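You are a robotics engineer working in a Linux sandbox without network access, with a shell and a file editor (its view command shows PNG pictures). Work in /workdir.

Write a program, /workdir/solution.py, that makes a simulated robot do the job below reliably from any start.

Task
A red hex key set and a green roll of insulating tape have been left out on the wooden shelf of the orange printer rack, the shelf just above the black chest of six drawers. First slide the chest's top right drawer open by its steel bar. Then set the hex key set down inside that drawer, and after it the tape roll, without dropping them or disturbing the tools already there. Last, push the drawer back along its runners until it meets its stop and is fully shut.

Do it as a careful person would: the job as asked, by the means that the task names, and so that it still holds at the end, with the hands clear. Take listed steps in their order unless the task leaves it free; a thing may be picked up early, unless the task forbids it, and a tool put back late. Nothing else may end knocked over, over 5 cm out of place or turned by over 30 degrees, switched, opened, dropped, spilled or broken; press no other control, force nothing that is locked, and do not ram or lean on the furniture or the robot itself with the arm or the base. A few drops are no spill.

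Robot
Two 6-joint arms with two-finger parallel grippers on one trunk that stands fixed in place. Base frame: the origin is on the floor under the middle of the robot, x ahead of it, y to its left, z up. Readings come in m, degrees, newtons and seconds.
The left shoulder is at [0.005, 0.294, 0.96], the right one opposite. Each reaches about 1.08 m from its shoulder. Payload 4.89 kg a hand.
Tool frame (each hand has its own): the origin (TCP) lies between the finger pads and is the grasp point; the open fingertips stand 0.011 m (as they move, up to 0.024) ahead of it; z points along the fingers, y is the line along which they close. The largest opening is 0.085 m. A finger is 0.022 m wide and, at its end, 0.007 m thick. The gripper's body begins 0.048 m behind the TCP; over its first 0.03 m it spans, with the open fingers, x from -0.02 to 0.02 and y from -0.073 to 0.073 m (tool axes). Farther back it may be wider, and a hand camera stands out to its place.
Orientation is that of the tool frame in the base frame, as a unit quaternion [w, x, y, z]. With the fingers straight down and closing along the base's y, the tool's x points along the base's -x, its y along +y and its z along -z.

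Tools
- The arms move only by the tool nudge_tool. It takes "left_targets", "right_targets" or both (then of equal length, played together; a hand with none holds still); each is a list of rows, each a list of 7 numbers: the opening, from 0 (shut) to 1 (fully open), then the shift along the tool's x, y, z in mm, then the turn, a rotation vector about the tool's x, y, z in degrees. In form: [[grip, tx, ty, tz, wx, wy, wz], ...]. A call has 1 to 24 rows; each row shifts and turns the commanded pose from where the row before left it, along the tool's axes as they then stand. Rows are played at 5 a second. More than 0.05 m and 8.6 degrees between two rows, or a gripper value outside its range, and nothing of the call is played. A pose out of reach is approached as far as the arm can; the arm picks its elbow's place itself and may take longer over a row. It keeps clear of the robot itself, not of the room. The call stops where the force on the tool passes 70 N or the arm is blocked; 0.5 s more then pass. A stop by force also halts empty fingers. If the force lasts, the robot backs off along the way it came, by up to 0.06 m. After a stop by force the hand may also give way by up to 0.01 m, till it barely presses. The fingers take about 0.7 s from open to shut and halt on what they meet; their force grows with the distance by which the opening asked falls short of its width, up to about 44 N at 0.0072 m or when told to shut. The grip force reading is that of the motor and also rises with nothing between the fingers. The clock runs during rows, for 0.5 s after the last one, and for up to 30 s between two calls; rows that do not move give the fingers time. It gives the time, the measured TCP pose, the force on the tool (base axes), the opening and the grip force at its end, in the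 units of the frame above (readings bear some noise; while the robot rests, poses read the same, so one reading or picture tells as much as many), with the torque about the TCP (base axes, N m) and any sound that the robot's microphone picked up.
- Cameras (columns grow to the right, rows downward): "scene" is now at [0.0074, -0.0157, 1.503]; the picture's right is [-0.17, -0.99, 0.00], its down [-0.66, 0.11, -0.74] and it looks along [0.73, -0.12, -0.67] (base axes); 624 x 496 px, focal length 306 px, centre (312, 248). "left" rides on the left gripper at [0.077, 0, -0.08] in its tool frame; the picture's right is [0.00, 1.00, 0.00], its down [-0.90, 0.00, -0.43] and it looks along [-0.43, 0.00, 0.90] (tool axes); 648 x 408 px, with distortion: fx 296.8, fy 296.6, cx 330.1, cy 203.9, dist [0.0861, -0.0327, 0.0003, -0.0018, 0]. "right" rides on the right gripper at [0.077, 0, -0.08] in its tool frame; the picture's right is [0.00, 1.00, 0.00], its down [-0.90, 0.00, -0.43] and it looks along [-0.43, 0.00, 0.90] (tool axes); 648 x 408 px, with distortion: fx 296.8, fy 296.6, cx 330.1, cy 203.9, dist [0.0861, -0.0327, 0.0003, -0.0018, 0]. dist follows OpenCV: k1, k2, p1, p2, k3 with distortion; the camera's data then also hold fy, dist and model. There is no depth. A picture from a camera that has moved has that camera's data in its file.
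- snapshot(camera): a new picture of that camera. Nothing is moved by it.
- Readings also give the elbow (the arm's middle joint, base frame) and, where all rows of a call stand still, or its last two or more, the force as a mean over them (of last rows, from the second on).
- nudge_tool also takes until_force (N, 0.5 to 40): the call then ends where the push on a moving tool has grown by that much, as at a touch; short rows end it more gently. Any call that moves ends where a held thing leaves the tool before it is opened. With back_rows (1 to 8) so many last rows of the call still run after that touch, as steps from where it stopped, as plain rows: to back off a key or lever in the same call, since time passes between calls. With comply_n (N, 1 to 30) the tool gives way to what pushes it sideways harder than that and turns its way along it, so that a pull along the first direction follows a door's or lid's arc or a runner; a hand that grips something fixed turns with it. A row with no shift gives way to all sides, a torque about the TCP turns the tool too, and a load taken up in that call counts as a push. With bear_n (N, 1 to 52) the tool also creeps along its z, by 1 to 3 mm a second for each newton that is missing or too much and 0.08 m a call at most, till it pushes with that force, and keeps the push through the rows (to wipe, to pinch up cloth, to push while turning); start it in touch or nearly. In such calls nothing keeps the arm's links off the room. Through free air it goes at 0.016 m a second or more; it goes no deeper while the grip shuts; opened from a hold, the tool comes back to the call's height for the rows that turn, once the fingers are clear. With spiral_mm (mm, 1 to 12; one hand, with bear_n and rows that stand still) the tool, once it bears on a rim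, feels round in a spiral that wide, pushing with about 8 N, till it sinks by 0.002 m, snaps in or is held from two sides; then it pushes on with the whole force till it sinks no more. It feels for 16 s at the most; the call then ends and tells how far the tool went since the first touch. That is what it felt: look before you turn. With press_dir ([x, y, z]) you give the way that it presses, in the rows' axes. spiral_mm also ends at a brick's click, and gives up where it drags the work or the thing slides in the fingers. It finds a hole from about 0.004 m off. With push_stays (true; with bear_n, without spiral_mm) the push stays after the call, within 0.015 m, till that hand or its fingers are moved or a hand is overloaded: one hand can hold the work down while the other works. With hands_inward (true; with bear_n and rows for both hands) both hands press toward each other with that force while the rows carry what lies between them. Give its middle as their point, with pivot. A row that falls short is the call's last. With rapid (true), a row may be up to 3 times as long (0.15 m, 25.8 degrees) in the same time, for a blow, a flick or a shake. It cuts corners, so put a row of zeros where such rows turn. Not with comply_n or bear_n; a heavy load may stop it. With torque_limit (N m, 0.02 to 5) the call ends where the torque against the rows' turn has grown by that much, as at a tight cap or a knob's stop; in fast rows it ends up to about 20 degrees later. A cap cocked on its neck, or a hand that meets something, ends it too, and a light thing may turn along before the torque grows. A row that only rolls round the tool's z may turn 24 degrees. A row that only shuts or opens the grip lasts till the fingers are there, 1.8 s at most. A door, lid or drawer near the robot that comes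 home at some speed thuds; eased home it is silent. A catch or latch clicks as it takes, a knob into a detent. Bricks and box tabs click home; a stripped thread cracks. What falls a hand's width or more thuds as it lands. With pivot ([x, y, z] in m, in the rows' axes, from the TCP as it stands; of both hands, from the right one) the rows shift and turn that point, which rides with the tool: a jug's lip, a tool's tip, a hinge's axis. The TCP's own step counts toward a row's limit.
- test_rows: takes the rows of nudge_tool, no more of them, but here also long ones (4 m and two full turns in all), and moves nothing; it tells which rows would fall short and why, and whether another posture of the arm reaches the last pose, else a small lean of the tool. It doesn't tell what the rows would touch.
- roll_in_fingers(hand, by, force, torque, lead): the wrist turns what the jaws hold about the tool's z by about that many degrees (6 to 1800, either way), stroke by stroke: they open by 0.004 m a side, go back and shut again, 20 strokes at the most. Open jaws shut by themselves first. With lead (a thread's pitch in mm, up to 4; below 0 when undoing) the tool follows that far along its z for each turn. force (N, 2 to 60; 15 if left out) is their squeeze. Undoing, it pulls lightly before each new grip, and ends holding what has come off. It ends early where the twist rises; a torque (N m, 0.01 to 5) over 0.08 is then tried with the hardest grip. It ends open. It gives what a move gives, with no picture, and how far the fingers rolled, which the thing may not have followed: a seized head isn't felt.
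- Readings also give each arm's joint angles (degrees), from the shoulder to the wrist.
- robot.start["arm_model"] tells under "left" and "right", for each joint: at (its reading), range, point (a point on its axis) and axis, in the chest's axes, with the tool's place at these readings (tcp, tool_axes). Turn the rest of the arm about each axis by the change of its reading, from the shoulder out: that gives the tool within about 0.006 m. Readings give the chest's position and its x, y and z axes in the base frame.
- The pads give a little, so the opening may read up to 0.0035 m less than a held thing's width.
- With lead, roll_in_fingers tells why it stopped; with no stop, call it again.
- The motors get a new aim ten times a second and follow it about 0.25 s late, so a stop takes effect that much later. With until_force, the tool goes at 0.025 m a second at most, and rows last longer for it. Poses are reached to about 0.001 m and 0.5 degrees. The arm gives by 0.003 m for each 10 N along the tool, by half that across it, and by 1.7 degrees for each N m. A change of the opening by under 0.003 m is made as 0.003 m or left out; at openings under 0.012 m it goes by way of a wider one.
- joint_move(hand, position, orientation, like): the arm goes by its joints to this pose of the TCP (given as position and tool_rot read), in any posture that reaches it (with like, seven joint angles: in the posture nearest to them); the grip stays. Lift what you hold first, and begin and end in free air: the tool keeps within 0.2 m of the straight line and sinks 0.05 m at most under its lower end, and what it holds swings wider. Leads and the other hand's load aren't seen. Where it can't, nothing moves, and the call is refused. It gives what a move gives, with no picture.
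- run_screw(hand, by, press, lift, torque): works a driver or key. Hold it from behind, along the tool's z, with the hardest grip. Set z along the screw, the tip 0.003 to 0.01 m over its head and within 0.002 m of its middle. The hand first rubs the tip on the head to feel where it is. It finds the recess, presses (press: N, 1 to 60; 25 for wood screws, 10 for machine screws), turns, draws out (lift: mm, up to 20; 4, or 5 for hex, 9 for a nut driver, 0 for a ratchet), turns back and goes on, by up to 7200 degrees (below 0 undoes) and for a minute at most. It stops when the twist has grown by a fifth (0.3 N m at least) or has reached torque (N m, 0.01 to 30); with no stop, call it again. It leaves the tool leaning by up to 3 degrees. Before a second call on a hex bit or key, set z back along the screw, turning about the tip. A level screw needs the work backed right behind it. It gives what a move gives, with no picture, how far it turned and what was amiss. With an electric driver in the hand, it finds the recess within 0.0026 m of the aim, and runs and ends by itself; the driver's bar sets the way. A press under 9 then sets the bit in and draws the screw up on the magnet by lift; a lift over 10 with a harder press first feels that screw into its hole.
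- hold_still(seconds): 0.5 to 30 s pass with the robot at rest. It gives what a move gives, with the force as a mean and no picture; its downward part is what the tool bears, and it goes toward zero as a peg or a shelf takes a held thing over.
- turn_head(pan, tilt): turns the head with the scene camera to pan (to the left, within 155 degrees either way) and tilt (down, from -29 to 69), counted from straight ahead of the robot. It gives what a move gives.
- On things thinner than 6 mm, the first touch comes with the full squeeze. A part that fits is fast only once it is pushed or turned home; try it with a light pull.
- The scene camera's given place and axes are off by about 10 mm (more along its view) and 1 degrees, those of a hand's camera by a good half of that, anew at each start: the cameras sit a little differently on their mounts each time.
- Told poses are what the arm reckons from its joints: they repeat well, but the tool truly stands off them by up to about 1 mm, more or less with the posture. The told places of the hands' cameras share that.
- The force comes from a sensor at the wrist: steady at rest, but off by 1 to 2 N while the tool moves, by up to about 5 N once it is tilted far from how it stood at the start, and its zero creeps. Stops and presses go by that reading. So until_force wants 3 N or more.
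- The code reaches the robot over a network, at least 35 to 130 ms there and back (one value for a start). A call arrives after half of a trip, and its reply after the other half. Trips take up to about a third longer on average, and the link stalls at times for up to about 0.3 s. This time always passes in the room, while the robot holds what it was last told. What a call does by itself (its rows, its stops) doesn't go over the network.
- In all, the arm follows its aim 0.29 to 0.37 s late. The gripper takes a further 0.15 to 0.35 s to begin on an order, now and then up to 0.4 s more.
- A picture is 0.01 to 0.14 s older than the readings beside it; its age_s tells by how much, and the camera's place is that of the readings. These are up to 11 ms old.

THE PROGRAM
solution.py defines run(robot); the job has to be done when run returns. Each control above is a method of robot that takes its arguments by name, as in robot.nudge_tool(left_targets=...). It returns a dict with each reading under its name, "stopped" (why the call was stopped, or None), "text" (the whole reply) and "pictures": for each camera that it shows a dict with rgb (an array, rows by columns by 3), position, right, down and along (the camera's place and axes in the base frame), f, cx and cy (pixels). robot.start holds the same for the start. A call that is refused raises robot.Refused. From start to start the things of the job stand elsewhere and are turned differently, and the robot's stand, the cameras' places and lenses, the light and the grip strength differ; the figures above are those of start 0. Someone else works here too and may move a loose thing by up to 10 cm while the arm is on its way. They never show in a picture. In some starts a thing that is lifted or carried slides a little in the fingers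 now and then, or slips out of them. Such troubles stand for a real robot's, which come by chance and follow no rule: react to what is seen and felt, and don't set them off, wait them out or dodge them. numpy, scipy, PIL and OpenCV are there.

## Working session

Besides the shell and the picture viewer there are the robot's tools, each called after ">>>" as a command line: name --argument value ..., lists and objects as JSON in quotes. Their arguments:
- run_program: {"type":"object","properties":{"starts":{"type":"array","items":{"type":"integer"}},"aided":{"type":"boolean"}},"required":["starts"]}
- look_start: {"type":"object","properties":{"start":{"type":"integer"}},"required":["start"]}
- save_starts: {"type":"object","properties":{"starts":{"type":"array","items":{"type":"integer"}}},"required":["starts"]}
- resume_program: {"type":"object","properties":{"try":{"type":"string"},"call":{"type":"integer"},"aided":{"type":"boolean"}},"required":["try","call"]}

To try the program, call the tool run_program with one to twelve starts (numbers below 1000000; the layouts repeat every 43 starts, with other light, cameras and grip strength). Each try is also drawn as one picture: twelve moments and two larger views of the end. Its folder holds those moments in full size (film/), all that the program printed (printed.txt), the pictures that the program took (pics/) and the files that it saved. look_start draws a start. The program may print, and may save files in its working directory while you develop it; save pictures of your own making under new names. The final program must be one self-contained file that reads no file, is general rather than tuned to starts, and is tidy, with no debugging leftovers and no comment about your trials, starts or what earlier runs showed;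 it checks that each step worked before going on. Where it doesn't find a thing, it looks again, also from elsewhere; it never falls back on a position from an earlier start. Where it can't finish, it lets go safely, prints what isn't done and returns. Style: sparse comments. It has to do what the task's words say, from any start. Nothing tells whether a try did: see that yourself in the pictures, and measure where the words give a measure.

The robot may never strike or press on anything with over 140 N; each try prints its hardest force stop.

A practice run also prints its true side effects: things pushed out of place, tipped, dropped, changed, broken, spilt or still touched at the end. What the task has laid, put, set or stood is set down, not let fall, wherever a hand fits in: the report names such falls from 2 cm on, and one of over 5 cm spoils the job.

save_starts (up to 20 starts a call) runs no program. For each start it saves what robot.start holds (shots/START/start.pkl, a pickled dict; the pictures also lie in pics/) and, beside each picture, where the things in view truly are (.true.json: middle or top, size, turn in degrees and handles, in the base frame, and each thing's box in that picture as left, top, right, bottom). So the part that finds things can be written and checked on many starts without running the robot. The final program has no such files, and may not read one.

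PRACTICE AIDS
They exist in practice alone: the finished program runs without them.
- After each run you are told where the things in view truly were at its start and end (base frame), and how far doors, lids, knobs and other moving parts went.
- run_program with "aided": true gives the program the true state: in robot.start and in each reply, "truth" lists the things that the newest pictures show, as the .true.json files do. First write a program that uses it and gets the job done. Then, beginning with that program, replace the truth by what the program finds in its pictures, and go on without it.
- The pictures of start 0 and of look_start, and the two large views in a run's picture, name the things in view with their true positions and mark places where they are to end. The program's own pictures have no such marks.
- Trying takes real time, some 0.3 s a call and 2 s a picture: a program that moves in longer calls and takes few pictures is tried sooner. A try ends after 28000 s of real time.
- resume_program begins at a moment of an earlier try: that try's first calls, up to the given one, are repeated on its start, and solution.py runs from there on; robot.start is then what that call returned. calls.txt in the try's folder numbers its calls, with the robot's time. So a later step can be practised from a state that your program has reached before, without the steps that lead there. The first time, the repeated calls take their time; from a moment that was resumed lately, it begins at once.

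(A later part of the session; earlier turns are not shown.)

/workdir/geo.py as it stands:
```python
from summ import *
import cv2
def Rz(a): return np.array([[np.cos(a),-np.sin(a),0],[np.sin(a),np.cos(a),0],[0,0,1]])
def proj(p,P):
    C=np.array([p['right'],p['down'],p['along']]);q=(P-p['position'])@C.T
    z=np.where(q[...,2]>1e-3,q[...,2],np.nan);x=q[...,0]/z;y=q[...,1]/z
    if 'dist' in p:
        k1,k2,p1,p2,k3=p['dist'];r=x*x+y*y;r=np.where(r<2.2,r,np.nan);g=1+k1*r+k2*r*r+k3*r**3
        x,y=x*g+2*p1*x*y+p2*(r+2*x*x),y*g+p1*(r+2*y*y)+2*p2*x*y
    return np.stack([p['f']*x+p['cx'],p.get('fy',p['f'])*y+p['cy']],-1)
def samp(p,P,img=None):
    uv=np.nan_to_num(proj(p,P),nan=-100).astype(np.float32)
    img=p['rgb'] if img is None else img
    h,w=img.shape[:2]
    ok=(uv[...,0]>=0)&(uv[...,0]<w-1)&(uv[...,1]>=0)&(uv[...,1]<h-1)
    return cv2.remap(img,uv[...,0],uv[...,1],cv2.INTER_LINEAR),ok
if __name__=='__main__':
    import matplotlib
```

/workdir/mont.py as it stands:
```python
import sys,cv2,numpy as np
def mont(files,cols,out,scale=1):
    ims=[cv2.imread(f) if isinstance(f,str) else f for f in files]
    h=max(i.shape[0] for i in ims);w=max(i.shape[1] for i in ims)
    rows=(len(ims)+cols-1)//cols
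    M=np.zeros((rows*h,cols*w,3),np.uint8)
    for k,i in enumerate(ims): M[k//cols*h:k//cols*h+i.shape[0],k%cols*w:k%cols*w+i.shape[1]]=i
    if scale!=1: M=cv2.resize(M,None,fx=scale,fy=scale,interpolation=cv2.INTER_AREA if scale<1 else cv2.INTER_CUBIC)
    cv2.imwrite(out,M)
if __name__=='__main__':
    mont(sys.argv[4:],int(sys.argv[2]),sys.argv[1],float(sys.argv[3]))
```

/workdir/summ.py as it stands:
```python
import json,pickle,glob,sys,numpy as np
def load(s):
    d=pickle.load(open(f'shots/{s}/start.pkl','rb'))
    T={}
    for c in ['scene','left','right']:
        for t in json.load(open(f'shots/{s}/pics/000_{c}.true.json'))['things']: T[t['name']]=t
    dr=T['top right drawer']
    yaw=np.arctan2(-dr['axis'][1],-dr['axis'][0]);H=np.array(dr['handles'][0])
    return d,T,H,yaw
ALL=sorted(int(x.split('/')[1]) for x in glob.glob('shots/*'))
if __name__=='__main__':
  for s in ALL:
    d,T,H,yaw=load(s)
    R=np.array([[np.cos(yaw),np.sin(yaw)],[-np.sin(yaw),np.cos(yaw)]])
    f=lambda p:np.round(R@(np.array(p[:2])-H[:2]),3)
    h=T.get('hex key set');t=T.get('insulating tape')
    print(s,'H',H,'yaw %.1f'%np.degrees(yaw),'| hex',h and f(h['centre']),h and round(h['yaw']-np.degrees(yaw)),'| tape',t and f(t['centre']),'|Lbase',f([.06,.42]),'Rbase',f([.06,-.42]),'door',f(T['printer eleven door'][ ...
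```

View /workdir/v/a.png

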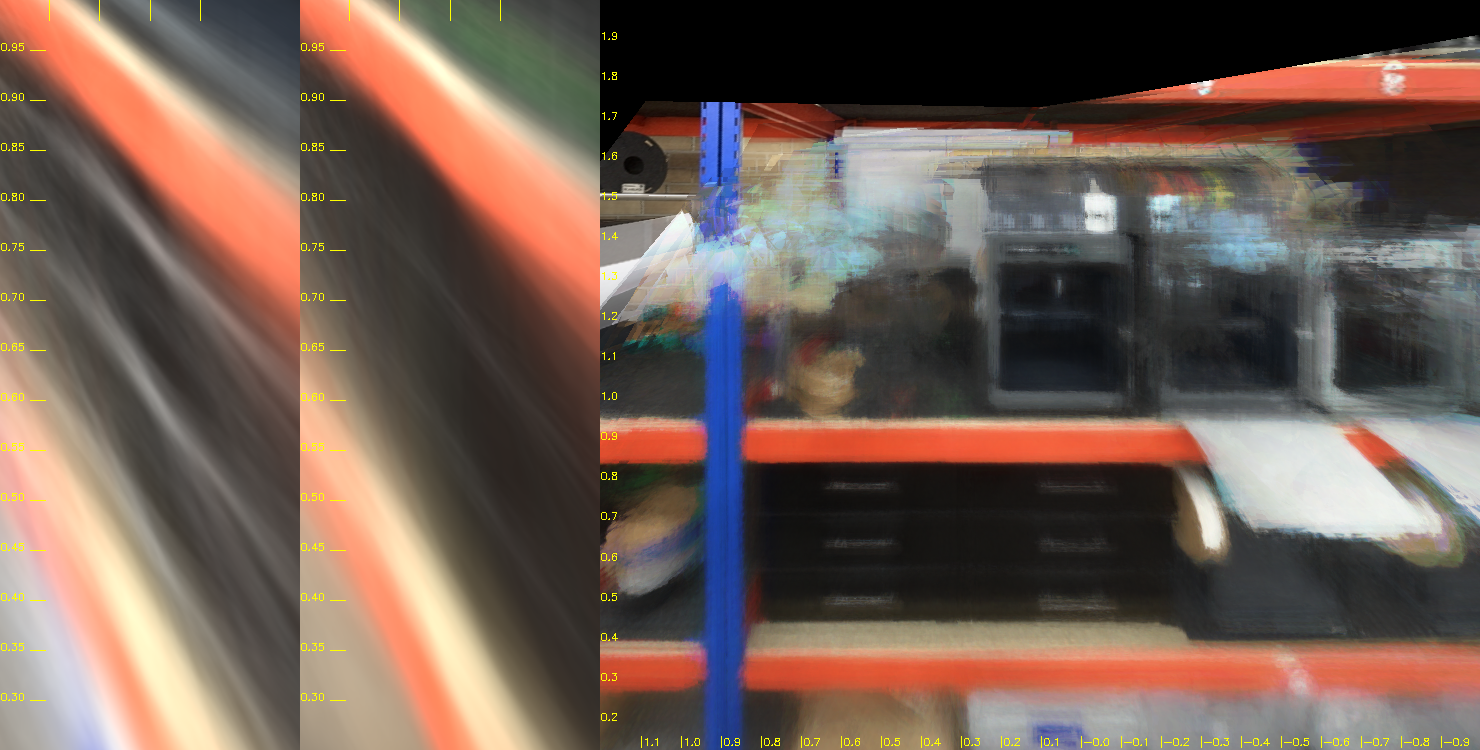

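```bash
cd /workdir; cat > geo2.py <<'E'
from geo import *
from scipy.optimize import least_squares
def rays(p,uv):
    uv=np.asarray(uv,float).reshape(-1,1,2)
    K=np.array([[p['f'],0,p['cx']],[0,p.get('fy',p['f']),p['cy']],[0,0,1]])
    xy=cv2.undistortPoints(uv,K,np.array(p.get('dist',np.zeros(5)),float)).reshape(-1,2)
    return np.c_[xy,np.ones(len(xy))]@np.array([p['right'],p['down'],p['along']])
def orange(im):
    im=im.astype(float);return np.clip((im[...,0]-im[...,1])/(im[...,0]+20),0,1)
if __name__=='__main__':
  E={'ub_low':[],'ub_top':[],'lb_low':[],'lb_top':[],'wood_end':[]}
  for s in ALL:
    d,T,H,yaw=load(s);R=Rz(yaw);O=np.array([H[0],H[1],0])
    for c in ('left','right','scene'):
        p=d['pictures'][c];cp=(p['position']-O)@R
        for y in np.arange(-.15,.8,.05):
            for nm,z0,z1 in (('ub',.78,1.0),('lb',.17,.45)):
                # sweep by angle
                a0=np.arctan2(z0-cp[2],-.02-cp[0]);a1=np.arctan2(z1-cp[2],-.02-cp[0])
                a=np.linspace(a0-.03,a1,400);r=np.hypot((z0+z1)/2-cp[2],-.02-cp[0])
                P=np.stack([cp[0]+r*np.cos(a),0*a+y,cp[2]+r*np.sin(a)],-1)[None]@R.T+O
                im,ok=samp(p,P)
                if not ok.all(): continue
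                v=(im[0,:,0].astype(float)-im[0,:,1]);m=v>max(40,v.max()/2)
                if v.max()<80 or m[0] or m[-1] or np.abs(np.diff(m.astype(int))).sum()!=2: continue
                i=np.flatnonzero(m)
                E[nm+'_low'].append((cp[0],cp[2],a[i[0]]));E[nm+'_top'].append((cp[0],cp[2],a[i[-1]]))
                if nm=='ub':
                    g=im[0,:,1].astype(float);k=i[-1]+np.argmax(g[i[-1]:]);j=np.flatnonzero(g[k:]<(g[k]+40)/2)
                    if len(j) and g[k]>140:E['wood_end'].append((cp[0],cp[2],a[k+j[0]]))
  for n,e in E.items():
    e=np.array(e);f=lambda x:np.arctan2(x[1]-e[:,1],x[0]-e[:,0])-e[:,2]
    r=least_squares(f,[0,.6],loss='cauchy',f_scale=.01);print(n,len(e),r.x.round(4),np.median(abs(r.fun)))
E
python3 geo2.py
```

```text
ub_low 1761 [-0.0218  0.8463] 0.007598677289780809
ub_top 1761 [-0.018   0.9248] 0.009010823031041504
lb_low 2543 [-0.022   0.2732] 0.005798743353206737
lb_top 2543 [-0.0172  0.3492] 0.005745325748076402
wood_end 1698 [-0.0092  0.9457] 0.009659361911285913
```

```bash
cd /workdir; mkdir -p parts; cat > parts/kin0.py <<'E'
import numpy as np, cv2, pickle
from scipy.spatial.transform import Rotation as Rot
UP=np.array([0,0,1.])
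SIDE={'left':1,'right':-1}
def fk(hand,q):
    s=SIDE[hand];q=np.radians(q);h=-s*q[0]
    f=np.array([np.cos(h),np.sin(h),0]);n=np.cross(UP,f)
    e=np.array([.06,.42*s,.96])+.425*(np.sin(q[1])*f+np.cos(q[1])*UP)
    w=e+.3922*(np.sin(q[1]+q[2])*f+np.cos(q[1]+q[2])*UP)-s*.1338*n
    ph=q[1]+q[2]-q[3];d=np.cos(ph)*f-np.sin(ph)*UP;u=np.sin(ph)*f+np.cos(ph)*UP
    z=-s*np.cos(q[4])*n-np.sin(q[4])*u;x0=-d;y0=np.cross(z,x0)
    x=np.cos(q[5])*x0-s*np.sin(q[5])*y0
    return w+.0999*d+.2419*z,np.c_[x,np.cross(z,x),z]
def Rz(a): return Rot.from_rotvec([0,0,a]).as_matrix()
def Ry(a): return Rot.from_rotvec([0,a,0]).as_matrix()
class B:
    def __init__(s,robot):
        s.r=robot;s.last=robot.start;s.grip={'left':1,'right':1};s.k=0
    def pose(s,h):
        w,x,y,z=s.last[h+'_tool_rot'];return np.array(s.last[h+'_position']),Rot.from_quat([x,y,z,w]).as_matrix()
    def rows(s,h,P,step=.04,turn=7):
        p,R=s.pose(h);rows=[]
        for p1,R1 in P:
            rv=Rot.from_matrix(R.T@R1).as_rotvec();n=int(max(1,np.ceil(np.linalg.norm(p1-p)/step),np.ceil(np.degrees(np.linalg.norm(rv))/turn)))
            for i in range(n):
                Ri=R@Rot.from_rotvec(rv*i/n).as_matrix()
                rows.append([s.grip[h],*(Ri.T@(p1-p)/n*1000),*np.degrees(rv/n)])
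            p,R=p1,R1
        return [[float(v) for v in r] for r in rows]
    def play(s,h,rows,**k):
        for i in range(0,len(rows),24):
            s.last=s.r.nudge_tool(**{h+'_targets':rows[i:i+24]},**k)
            L=s.last;q=[a for j,a in enumerate(L[h+'_joint angles']) if j!=2]
            print('t',L['time_s'],h,L[h+'_position'],'F',L[h+'_wrist_force'],'T',L[h+'_ft_torque'],'open',L[h+'_opening'],L[h+'_grasp_force'],q,'fkerr',(fk(h,q)[0]-L[h+'_position']).round(4),L['stopped'],list(L.get('pictures',{})))
            if L['stopped']: print(L['text']);break
    def go(s,h,p,R=None,step=.04,**k):
        R=s.pose(h)[1] if R is None else R
        s.play(h,s.rows(h,[(np.array(p,float),R)],step),**k);print('   err',(s.pose(h)[0]-p).round(4))
    def setgrip(s,h,g):
        s.grip[h]=g;s.play(h,[[g,0,0,0,0,0,0]])
    def snap(s,c,name):
        r=s.r.snapshot(camera=c);pickle.dump((r['pictures'][c],r.get('truth')),open(name+'.pkl','wb'));cv2.imwrite(name+'.png',r['pictures'][c]['rgb'][...,::-1]);return r
E
cat > parts/ex1.py <<'E'
def run(robot):
    b=B(robot);T={t['name']:t for t in robot.start['truth']}
    print(robot.start['truth'])
    H=np.array(T['top right drawer']['handles'][0]);O=H*[1,1,0]
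    D=np.diag([-1.,1,-1])
    G=np.array([[0,0,1.],[1,0,0],[0,1,0]])  # x=+y, y=+z, z=+x
    print(robot.test_rows(right_targets=b.rows('right',[(H+[-.2,0,0],G)],1,60)))
    b.go('right',H+[-.25,0,.2],Ry(np.radians(-55))@D)
    b.snap('right','a1')
    b.go('right',H+[-.15,0,0],G)
    b.snap('right','a2');b.snap('scene','a3');b.snap('left','a4')
    b.setgrip('right',.5)
    b.go('right',H+[-.06,0,0],G);b.snap('right','a5')
    b.go('right',H+[.02,0,0],G,step=.004,until_force=5);b.snap('right','a6')
    print(b.last['text'])
    b.play('right',[[.5,0,0,-12,0,0,0]])
    b.go('right',H+[-.006,0,0],G)
    b.setgrip('right',0);b.snap('right','a7')
    for x in (.004,.01,.02,.05,.1,.2,.3,.32):
        b.go('right',H+[-.006-x,0,0],G,step=.015)
    print(b.last['text'])
    b.setgrip('right',.5)
    b.go('right',H+[-.36,0,0],G)
    b.snap('scene','a8')
    b.go('left',O+[-.2,.05,1.0],D);b.snap('left','a9')
    b.go('left',O+[-.16,.0,.9],Ry(np.radians(10))@D);b.snap('left','a10')
    b.go('left',O+[-.2,.3,1.1],D)
    b.go('left',O+[.0,.39,1.08],D);b.snap('left','a11');b.snap('scene','a12')
E
cat parts/kin0.py parts/ex1.py > solution.py
```

```text
(no output)
```

>>> run_program --starts '[0]' --aided true

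```text
start 0: the program ran to its end; ended at 37 s after 35 calls; force stops 0; side effects: none; picture: runs/005_start0/film.png
truly, at the start (base frame, m): top right drawer middle [0.945, -0.194, 0.718], slid to 0.0 (shut 0.0, open 0.33); hex key set middle [0.82, 0.25, 0.959], turned 0.0 degrees; insulating tape middle [0.828, 0.107, 0.954], turned -103.0 degrees; printer eleven door middle [0.78, -0.168, 1.165], turned to 0.0 degrees (shut 0.0, open 125.0); printer eleven power switch middle [0.783, -0.341, 0.968], turned to 9.0 degrees (shut -9.0, open 9.0); printer eleven print key middle [0.779, -0.199, 1.369], slid to -0.0 (shut 0.0, open 0.002); printer eleven bed key middle [0.779, -0.173, 1.369], slid to -0.0 (shut 0.0, open 0.002); printer eleven load key middle [0.779, -0.147, 1.369], slid to -0.0 (shut 0.0, open 0.002); left feeder slot dial middle [0.784, -0.272, 1.458], turned to 150.0 degrees (shut 0.0, open 150.0); printer twelve door middle [0.784, -0.621, 1.165], turned to 0.0 degrees (shut 0.0, open 125.0)
truly, at the end (base frame, m): top right drawer middle [0.827, -0.194, 0.718], slid to 0.1184 (shut 0.0, open 0.33); hex key set middle [0.82, 0.25, 0.959], turned 0.0 degrees; black chest top right drawer top [0.889, -0.194, 0.682], turned -90.0 degrees; insulating tape middle [0.828, 0.107, 0.954], turned -103.0 degrees; cross screwdriver middle [0.769, -0.305, 0.697], turned -94.0 degrees; alcohol spray bottle middle [0.994, 0.331, 1.095], turned -98.0 degrees; printed brace middle [1.01, 0.09, 1.046], turned -90.0 degrees; printer eleven power switch middle [0.783, -0.341, 0.968], turned to 9.0 degrees (shut -9.0, open 9.0); pliers middle [0.904, -0.071, 0.69], turned -90.0 degrees; filament coil middle [0.878, 0.463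, 1.029], turned -90.0 degrees; filament spool middle [0.875, 0.463, 0.977], turned -50.0 degrees; dryer power switch middle [1.067, 0.162, 0.981], turned to 9.0 degrees (shut -9.0, open 9.0); middle right drawer middle [0.945, -0.194, 0.57], slid to 0.0 (shut 0.0, open 0.33); printer eleven door middle [0.78, -0.168, 1.165], turned to 0.0 degrees (shut 0.0, open 125.0); filament spool middle [0.825, -0.519, 0.66], turned 180.0 degrees; adhesive spray can middle [0.82, 0.59, 1.071], turned -90.0 degrees
truly, parts that move: top right drawer slides from 0 (shut) to 330 (open) mm: 0 at the start, 0 to 118.4 on the way, 118.4 at the end; printer eleven door turns from 0 (shut) to 125 (open) degrees: 0 at the start, 0 to 0 on the way, 0 at the end; printer eleven power switch turns from -9 (shut) to 9 (open) degrees: 9 at the start, 9 to 9 on the way, 9 at the end; printer eleven print key slides from 0 (shut) to 2 (open) mm: -0 at the start, -0 to -0 on the way, -0 at the end; printer eleven bed key slides from 0 (shut) to 2 (open) mm: -0 at the start, -0 to -0 on the way, -0 at the end; printer eleven load key slides from 0 (shut) to 2 (open) mm: -0 at the start, -0 to -0 on the way, -0 at the end; left feeder slot dial turns from 0 (shut) to 150 (open) degrees: 150 at the start, 150 to 150 on the way, 150 at the end; printer twelve door turns from 0 (shut) to 125 (open) degrees: 0 at the start, 0 to 0 on the way, 0 at the end
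n 0.0118 43.4 [14.5, 77.0, 106.2, 272.8, 105.0, 90.1] fkerr [-0.0006  0.0001  0.0002] None []
   err [ 1.864e-01 -3.000e-04  1.000e-04]
t 26.2 right [0.6441, -0.1941, 0.7623] F [12.5, -16.7, -0.4] T [0.0, 0.07, 0.47] open 0.0118 43.8 [14.9, 76.8, 107.0, 272.9, 105.7, 90.3] fkerr [-0.0004  0.0001 -0.0004] None []
   err [ 2.011e-01 -1.000e-04  3.000e-04]
time_s: 26.2
left_position: [0.4646, 0.0958, 1.2096]
left_tool_rot: [0.0, 0.0, 1.0, 0.0]
left_wrist_force: [0.0, -0.2, 0.1]
left_ft_torque: [0.01, 0.01, 0.0]
left_opening: 0.0851
left_grasp_force: 0.0
left_joint angles: [23.7, 1.9, 0.0, 78.4, 80.3, 90.0, 23.7]
left_elbow: [0.07, 0.408, 1.3848]
right_position: [0.6441, -0.1941, 0.7623]
right_tool_rot: [0.5, 0.507, 0.5, 0.492]
right_wrist_force: [12.5, -16.7, -0.4]
right_ft_torque: [0.0, 0.07, 0.47]
right_opening: 0.0118
right_grasp_force: 43.8
right_joint angles: [14.9, 76.8, 0.0, 107.0, 272.9, 105.7, 90.3]
right_elbow: [0.4582, -0.307, 1.057]
right hand out of reach, approached as far as the arm can: row 1 (row 1: joint 4 at its end (1 is at the shoulder); short by 0.009 m and 1.0 degrees)
right joints allow a turn about the tool's z of: [80.0, -260.0]
chest position: [0.0002, -0.0001, 0.96]
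chest axes: [[1.0, 0.0, -0.0003], [0.0, 1.0, 0.0004], [0.0003, -0.0004, 1.0]]
head pan, tilt: [-9.5, 42.1]
t 28.1 right [0.6441, -0.1942, 0.7623] F [0.6, -1.2, 1.1] T [0.1, 0.1, 0.26] open 0.0426 0.1 [14.8, 76.8, 107.0, 272.8, 105.7, 90.3] fkerr [ 0.0002 -0.0007 -0.0008] None []
t 29.1 right [0.6393, -0.1924, 0.7634] F [0.9, -1.2, 0.9] T [0.1, 0.05, 0.25] open 0.0426 0.1 [15.3, 76.4, 107.9, 272.8, 106.1, 90.5] fkerr [-0.0002 -0.     -0.0008] None []
   err [0.2303 0.0016 0.0014]
t 31.9 left [0.5678, -0.1446, 0.9996] F [0.0, 0.0, 0.2] T [0.0, 0.01, 0.0] open 0.0851 0.1 [37.9, 37.6, 60.5, 98.1, 90.0, 37.8] fkerr [-0.0002 -0.0002 -0.    ] None []
   err [-0.0012 -0.0006 -0.0004]
t 32.9 left [0.5698, -0.1455, 0.9968] F [0.2, 0.0, 0.3] T [-0.01, 0.03, 0.0] open 0.0851 0.0 [37.8, 38.2, 59.8, 97.6, 89.8, 37.7] fkerr [-0.0002 -0.0002  0.    ] None []
   err [-0.0392  0.0485  0.0968]
t 35.1 left [0.5681, 0.106, 1.0992] F [-0.1, 0.0, 0.1] T [0.0, -0.02, -0.01] open 0.0851 0.0 [18.6, 12.4, 82.6, 95.0, 89.7, 18.6] fkerr [ 0.0003  0.0004 -0.0002] None []
   err [-0.0009  0.     -0.0008]
t 37.1 left [0.7693, 0.1966, 1.0808] F [0.0, -0.4, -0.2] T [0.05, -0.02, 0.0] open 0.0851 0.0 [7.2, 34.2, 54.1, 88.5, 90.2, 7.1] fkerr [-0.0001 -0.0002  0.0008] None []
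   err [0.0003 0.0006 0.0008]
```

```bash
cd /workdir/runs/005_start0; ls; tail -n +2 printed.txt | cut -c1-260 | head -90; cd /workdir; python3 mont.py v/a.png 3 1 runs/005_start0/a{1,2,3,5,6,7,8,9,11}.png
```

```text
a1.pkl
a1.png
a10.pkl
a10.png
a11.pkl
a11.png
a12.pkl
a12.png
a2.pkl
a2.png
a3.pkl
a3.png
a4.pkl
a4.png
a5.pkl
a5.png
a6.pkl
a6.png
a7.pkl
a7.png
a8.pkl
a8.png
a9.pkl
a9.png
calls.txt
film
film.png
pics
printed.txt
solution.py
{'stopped': None, 'text': 'right hand would fall short: row 2 (row 2: joint 4 at its end (1 is at the shoulder); short by 0.082 m and 22.0 degrees; another posture of the arm reaches the last pose)', 'right hand would fall short': 'row 2 (row 2: joint 4 at its
t 2.4 right [0.5185, -0.1939, 0.9621] F [-0.6, -0.7, 1.7] T [0.14, 0.1, 0.14] open 0.0851 0.1 [18.3, 12.3, 142.3, 208.0, 105.1, 10.8] fkerr [-0.0005 -0.0001 -0.0002] None []
   err [-0.0005  0.0001  0.0001]
t 5.6 right [0.5991, -0.1923, 0.8056] F [-0.3, -1.7, 1.2] T [0.11, 0.11, 0.32] open 0.0851 0.1 [12.9, 67.6, 122.3, 272.8, 97.6, 72.8] fkerr [-0.0006  0.0001 -0.0005] None []
   err [-0.0199  0.0017  0.0436]
t 8.1 right [0.5991, -0.1925, 0.8057] F [-0.6, -1.4, 1.1] T [0.09, 0.09, 0.29] open 0.0426 0.0 [13.0, 67.6, 122.2, 272.7, 98.0, 72.8] fkerr [-0.0002 -0.0003 -0.0007] None []
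t 9.4 right [0.7087, -0.194, 0.7618] F [-1.0, -1.4, 1.1] T [0.09, 0.09, 0.3] open 0.0426 0.1 [12.4, 77.4, 98.2, 265.4, 102.5, 90.1] fkerr [-0.0007 -0.0001 -0.0011] None []
   err [-0.0003  0.     -0.0002]
t 14.1 right [0.775, -0.1936, 0.7623] F [-1.4, -1.4, 0.3] T [0.08, -0.04, 0.29] open 0.0426 0.5 [10.8, 78.6, 88.1, 256.6, 100.9, 90.1] fkerr [-0.0001 -0.0004 -0.0005] stopped in row 20 (right hand): the force on the tool changed by as much as was asked; the co
time_s: 14.1
left_position: [0.4642, 0.0963, 1.2097]
left_tool_rot: [0.001, 0.0, 1.0, 0.0]
left_wrist_force: [0.0, 0.0, 0.1]
left_ft_torque: [-0.01, 0.0, -0.01]
left_opening: 0.0851
left_grasp_force: 0.1
left_joint angles: [23.7, 1.9, 0.0, 78.4, 80.3, 90.0, 23.7]
left_elbow: [0.07, 0.408, 1.3848]
right_position: [0.775, -0.1936, 0.7623]
right_tool_rot: [0.5, 0.501, 0.499, 0.5]
right_wrist_force: [-1.4, -1.4, 0.3]
right_ft_torque: [0.08, -0.04, 0.29]
right_opening: 0.0426
right_grasp_force: 0.5
right_joint angles: [10.8, 78.6, 0.0, 88.1, 256.6, 100.9, 90.1]
right_elbow: [0.4679, -0.335, 1.0442]
right joints allow a turn about the tool's z of: [80.0, -260.0]
chest position: [-0.0001, 0.0002, 0.96]
chest axes: [[1.0, 0.0, 0.0], [0.0, 1.0, 0.0], [0.0, 0.0, 1.0]]
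head pan, tilt: [-9.5, 42.1]
stopped in row 20 (right hand): the force on the tool changed by as much as was asked; the commanded pose now lies on the row's line, as far along as the tool got
   err [-0.014   0.0004  0.0003]
time_s: 14.1
left_position: [0.4642, 0.0963, 1.2097]
left_tool_rot: [0.001, 0.0, 1.0, 0.0]
left_wrist_force: [0.0, 0.0, 0.1]
left_ft_torque: [-0.01, 0.0, -0.01]
left_opening: 0.0851
left_grasp_force: 0.1
left_joint angles: [23.7, 1.9, 0.0, 78.4, 80.3, 90.0, 23.7]
left_elbow: [0.07, 0.408, 1.3848]
right_position: [0.775, -0.1936, 0.7623]
right_tool_rot: [0.5, 0.501, 0.499, 0.5]
right_wrist_force: [-1.4, -1.4, 0.3]
right_ft_torque: [0.08, -0.04, 0.29]
right_opening: 0.0426
right_grasp_force: 0.5
right_joint angles: [10.8, 78.6, 0.0, 88.1, 256.6, 100.9, 90.1]
right_elbow: [0.4679, -0.335, 1.0442]
right joints allow a turn about the tool's z of: [80.0, -260.0]
chest position: [-0.0001, 0.0002, 0.96]
chest axes: [[1.0, 0.0, 0.0], [0.0, 1.0, 0.0], [0.0, 0.0, 1.0]]
head pan, tilt: [-9.5, 42.1]
stopped in row 20 (right hand): the force on the tool changed by as much as was asked; the commanded pose now lies on the row's line, as far along as the tool got
t 15.1 right [0.7632, -0.1938, 0.7623] F [0.3, -2.5, 0.6] T [0.08, 0.02, 0.44] open 0.0426 0.0 [11.1, 78.2, 90.0, 258.1, 101.2, 90.1] fkerr [0.     0.0002 0.0002] None []
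t 16.1 right [0.7631, -0.1937, 0.7619] F [1.0, -1.3, 1.0] T [0.1, 0.09, 0.26] open 0.0426 0.1 [10.9, 78.4, 89.9, 258.5, 100.7, 89.6] fkerr [ 0.0001 -0.0004  0.0002] None []
   err [ 0.0001  0.0003 -0.0001]
t 17.6 right [0.7629, -0.1944, 0.7619] F [0.1, -3.9, 3.4] T [0.19, 0.12, 0.35] open 0.0118 43.7 [10.9, 78.5, 89.9, 258.6, 100.6, 89.8] fkerr [-0.0003  0.0007 -0.0006] None []
t 18.6 right [0.7629, -0.1944, 0.7619] F [11.2, -2.6, 0.6] T [0.08, -0.11, 0.31] open 0.0118 44.1 [10.9, 78.2, 90.2, 258.4, 100.7, 90.0] fkerr [-0.0003  0.0002  0.0007] None []
   err [ 0.0039 -0.0004 -0.0001]
t 19.5 right [0.7537, -0.1944, 0.7619] F [12.7, -4.4, 1.3] T [0.09, -0.05, 0.66] open 0.0118 43.9 [11.1, 78.0, 91.6, 259.5, 101.1, 90.0] fkerr [ 0.     -0.0006  0.0002] None []
   err [ 0.0007 -0.0004 -0.0001]
t 20.5 right [0.7431, -0.1943, 0.762] F [12.3, -4.7, 2.2] T [0.09, 0.07, 0.59] open 0.0118 43.6 [11.5, 77.8, 93.2, 260.8, 101.5, 90.0] fkerr [-0.0004  0.0005 -0.0005] None []
   err [ 0.0001 -0.0003  0.    ]
t 21.8 right [0.7126, -0.1943, 0.762] F [12.5, -6.5, 2.7] T [0.12, 0.24, 0.53] open 0.0118 44.0 [12.3, 77.5, 97.4, 265.1, 102.6, 89.9] fkerr [-0.0001 -0.0005  0.0001] None []
   err [-0.0004 -0.0003  0.    ]
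t 23.4 right [0.6629, -0.1943, 0.7619] F [12.0, -8.2, 2.3] T [0.15, 0.04, 0.69] open 0.0118 44.0 [13.9, 77.4, 104.0, 271.7, 104.2, 89.9] fkerr [-0.0003  0.0001 -0.0001] None []
   err [-0.0001 -0.0003 -0.0001]
t 24.3 right [0.6541, -0.1944, 0.762] F [13.1, -9.2, 2.6] T [0.06, 0.0, 0.07] open 0.0118 43.8 [14.2, 77.2, 105.3, 272.5, 104.5, 90.0] fkerr [0.0002 0.0003 0.0002] None []
   err [ 0.0911 -0.0004  0.    ]
t 25.2 right [0.6494, -0.1943, 0.7621] F [12.0, -14.8, 2.2] T [0.02, -0.04, 0.5] open 0.0118 43.4 [14.5, 77.0, 106.2, 272.8, 105.0, 90.1] fkerr [-0.0006  0.0001  0.0002] None []
   err [ 1.864e-01 -3.000e-04  1.000e-04]
t 26.2 right [0.6441, -0.1941, 0.7623] F [12.5, -16.7, -0.4] T [0.0, 0.07, 0.47] open 0.0118 43.8 [14.9, 76.8, 107.0, 272.9, 105.7, 90.3] fkerr [-0.0004  0.0001 -0.0004] None []
   err [ 2.011e-01 -1.000e-04  3.000e-04]
time_s: 26.2
left_position: [0.4646, 0.0958, 1.2096]
left_tool_rot: [0.0, 0.0, 1.0, 0.0]
left_wrist_force: [0.0, -0.2, 0.1]
left_ft_torque: [0.01, 0.01, 0.0]
left_opening: 0.0851
left_grasp_force: 0.0
left_joint angles: [23.7, 1.9, 0.0, 78.4, 80.3, 90.0, 23.7]
left_elbow: [0.07, 0.408, 1.3848]
right_position: [0.6441, -0.1941, 0.7623]
right_tool_rot: [0.5, 0.507, 0.5, 0.492]
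right_wrist_force: [12.5, -16.7, -0.4]
right_ft_torque: [0.0, 0.07, 0.47]
right_opening: 0.0118
right_grasp_force: 43.8
right_joint angles: [14.9, 76.8, 0.0, 107.0, 272.9, 105.7, 90.3]
```

View /workdir/v/a.png

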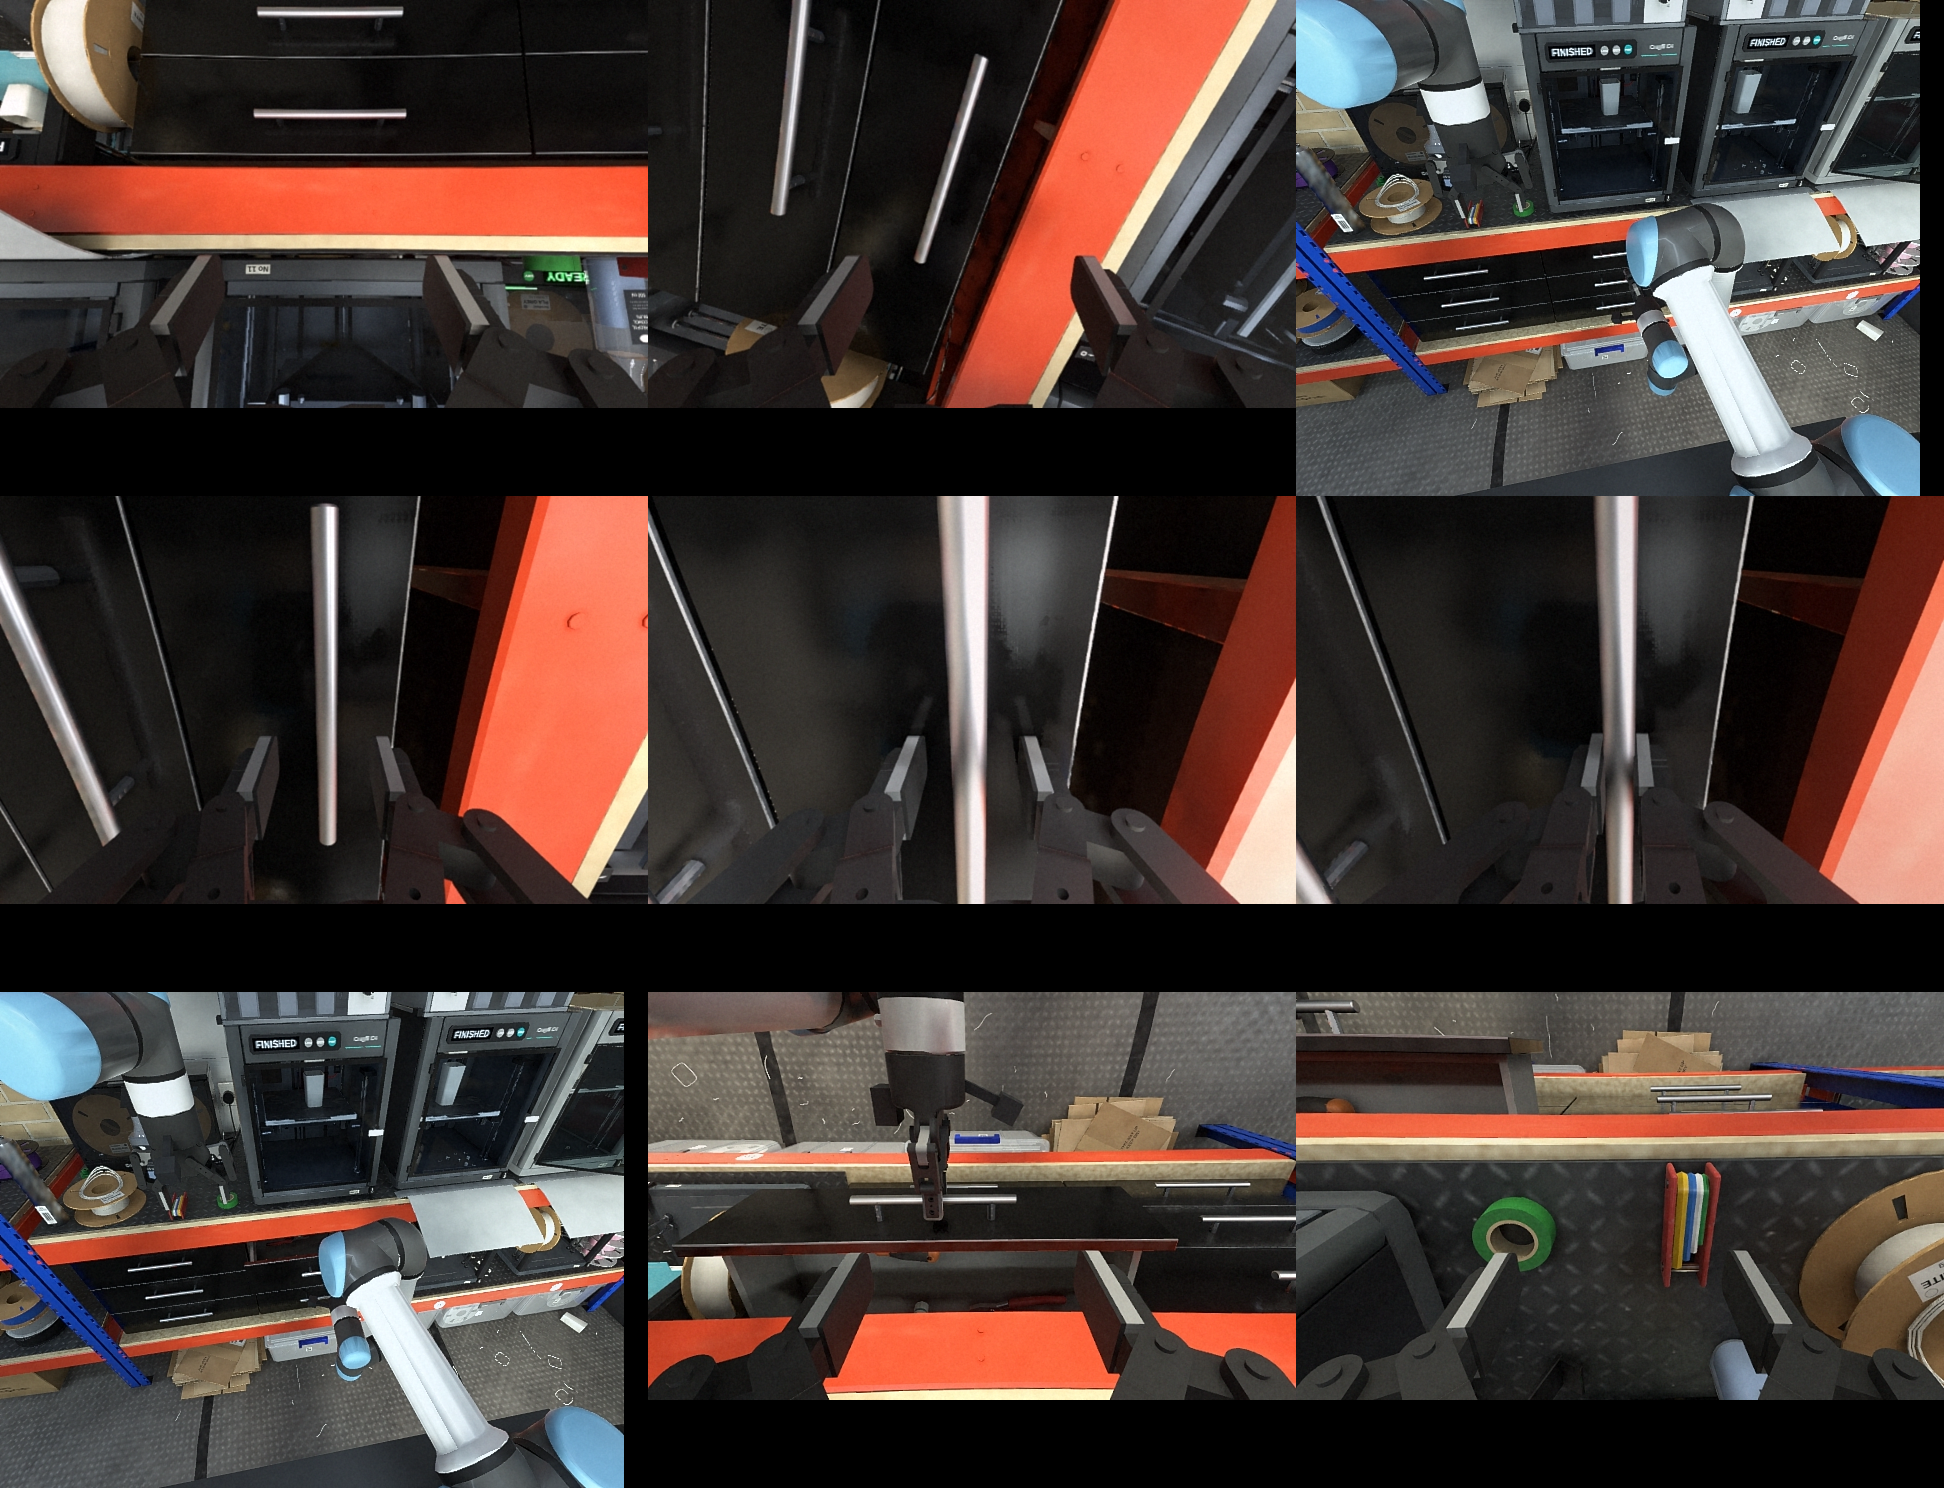

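```bash
cd /workdir; cat > geo3.py <<'E'
from geo2 import *
from mont import mont
from scipy.spatial.transform import Rotation as Rot
def hit(p,uv,z):
    r=rays(p,uv);return (p['position']+r*((z-p['position'][2])/r[:,2:])).round(3)
print(hit(load(14)[0]['pictures']['scene'],[(470,372),(513,409),(200,490),(370,350)],.7975))
print(hit(load(32)[0]['pictures']['scene'],[(208,362),(210,490),(400,490),(330,355)],.7975))
ims=[]
for s,c in ((0,'left'),(3,'left'),(10,'right'),(11,'left'),(22,'left'),(16,'right')):
    d=load(s)[0];p=d['pictures'][c];w,x,y,z=d[c+'_tool_rot'];R=Rot.from_quat([x,y,z,w]).as_matrix();t=np.array(d[c+'_position'])
    print(((p['position']-t)@R).round(4),(p['along']@R).round(4),p['f'],p['fy'],p['cx'],p['cy'],p['dist'])
    im=cv2.resize(p['rgb'][...,::-1],None,fx=2,fy=2,interpolation=cv2.INTER_CUBIC)
    for sg in (1,-1):
        Q=np.array([[.011,sg*.0425,.011],[.011,sg*.0495,.011],[.011,sg*.0495,-.0265],[.011,sg*.0425,-.0265]])
        uv=proj(p,Q@R.T+t);cv2.polylines(im,[np.int32(uv*2+.5)],True,(0,255,255))
    ims.append(im[440:800,140:1160])
mont(ims,2,'v/a.png',.9)
E
python3 geo3.py
```

```text
[[-0.014 -0.567  0.798]
 [-0.124 -0.577  0.798]
 [ 0.137  0.141  0.798]
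 [ 0.18  -0.365  0.798]]
[[-0.092  0.557  0.798]
 [-0.144  0.302  0.798]
 [ 0.166  0.148  0.798]
 [ 0.183  0.442  0.798]]
[ 0.0763  0.     -0.0798] [-0.4286 -0.0011  0.9035] 296.8 296.6 330.1 203.9 [ 0.0861 -0.0327  0.0003 -0.0018  0.    ]
[ 0.0779  0.0003 -0.0797] [-4.310e-01  5.000e-04  9.024e-01] 296.8 296.6 330.1 203.9 [ 0.0861 -0.0327  0.0003 -0.0018  0.    ]
[ 0.076  -0.0013 -0.0795] [-4.299e-01  4.000e-04  9.029e-01] 296.8 296.6 330.1 203.9 [ 0.0861 -0.0327  0.0003 -0.0018  0.    ]
[ 0.0769  0.0008 -0.0799] [-0.4285  0.001   0.9036] 296.8 296.6 330.1 203.9 [ 0.0861 -0.0327  0.0003 -0.0018  0.    ]
[ 0.0765 -0.0001 -0.0799] [-4.316e-01  9.000e-04  9.020e-01] 296.8 296.6 330.1 203.9 [ 0.0861 -0.0327  0.0003 -0.0018  0.    ]
[ 0.0781  0.0004 -0.0797] [-0.429   0.001   0.9034] 296.8 296.6 330.1 203.9 [ 0.0861 -0.0327  0.0003 -0.0018  0.    ]
```

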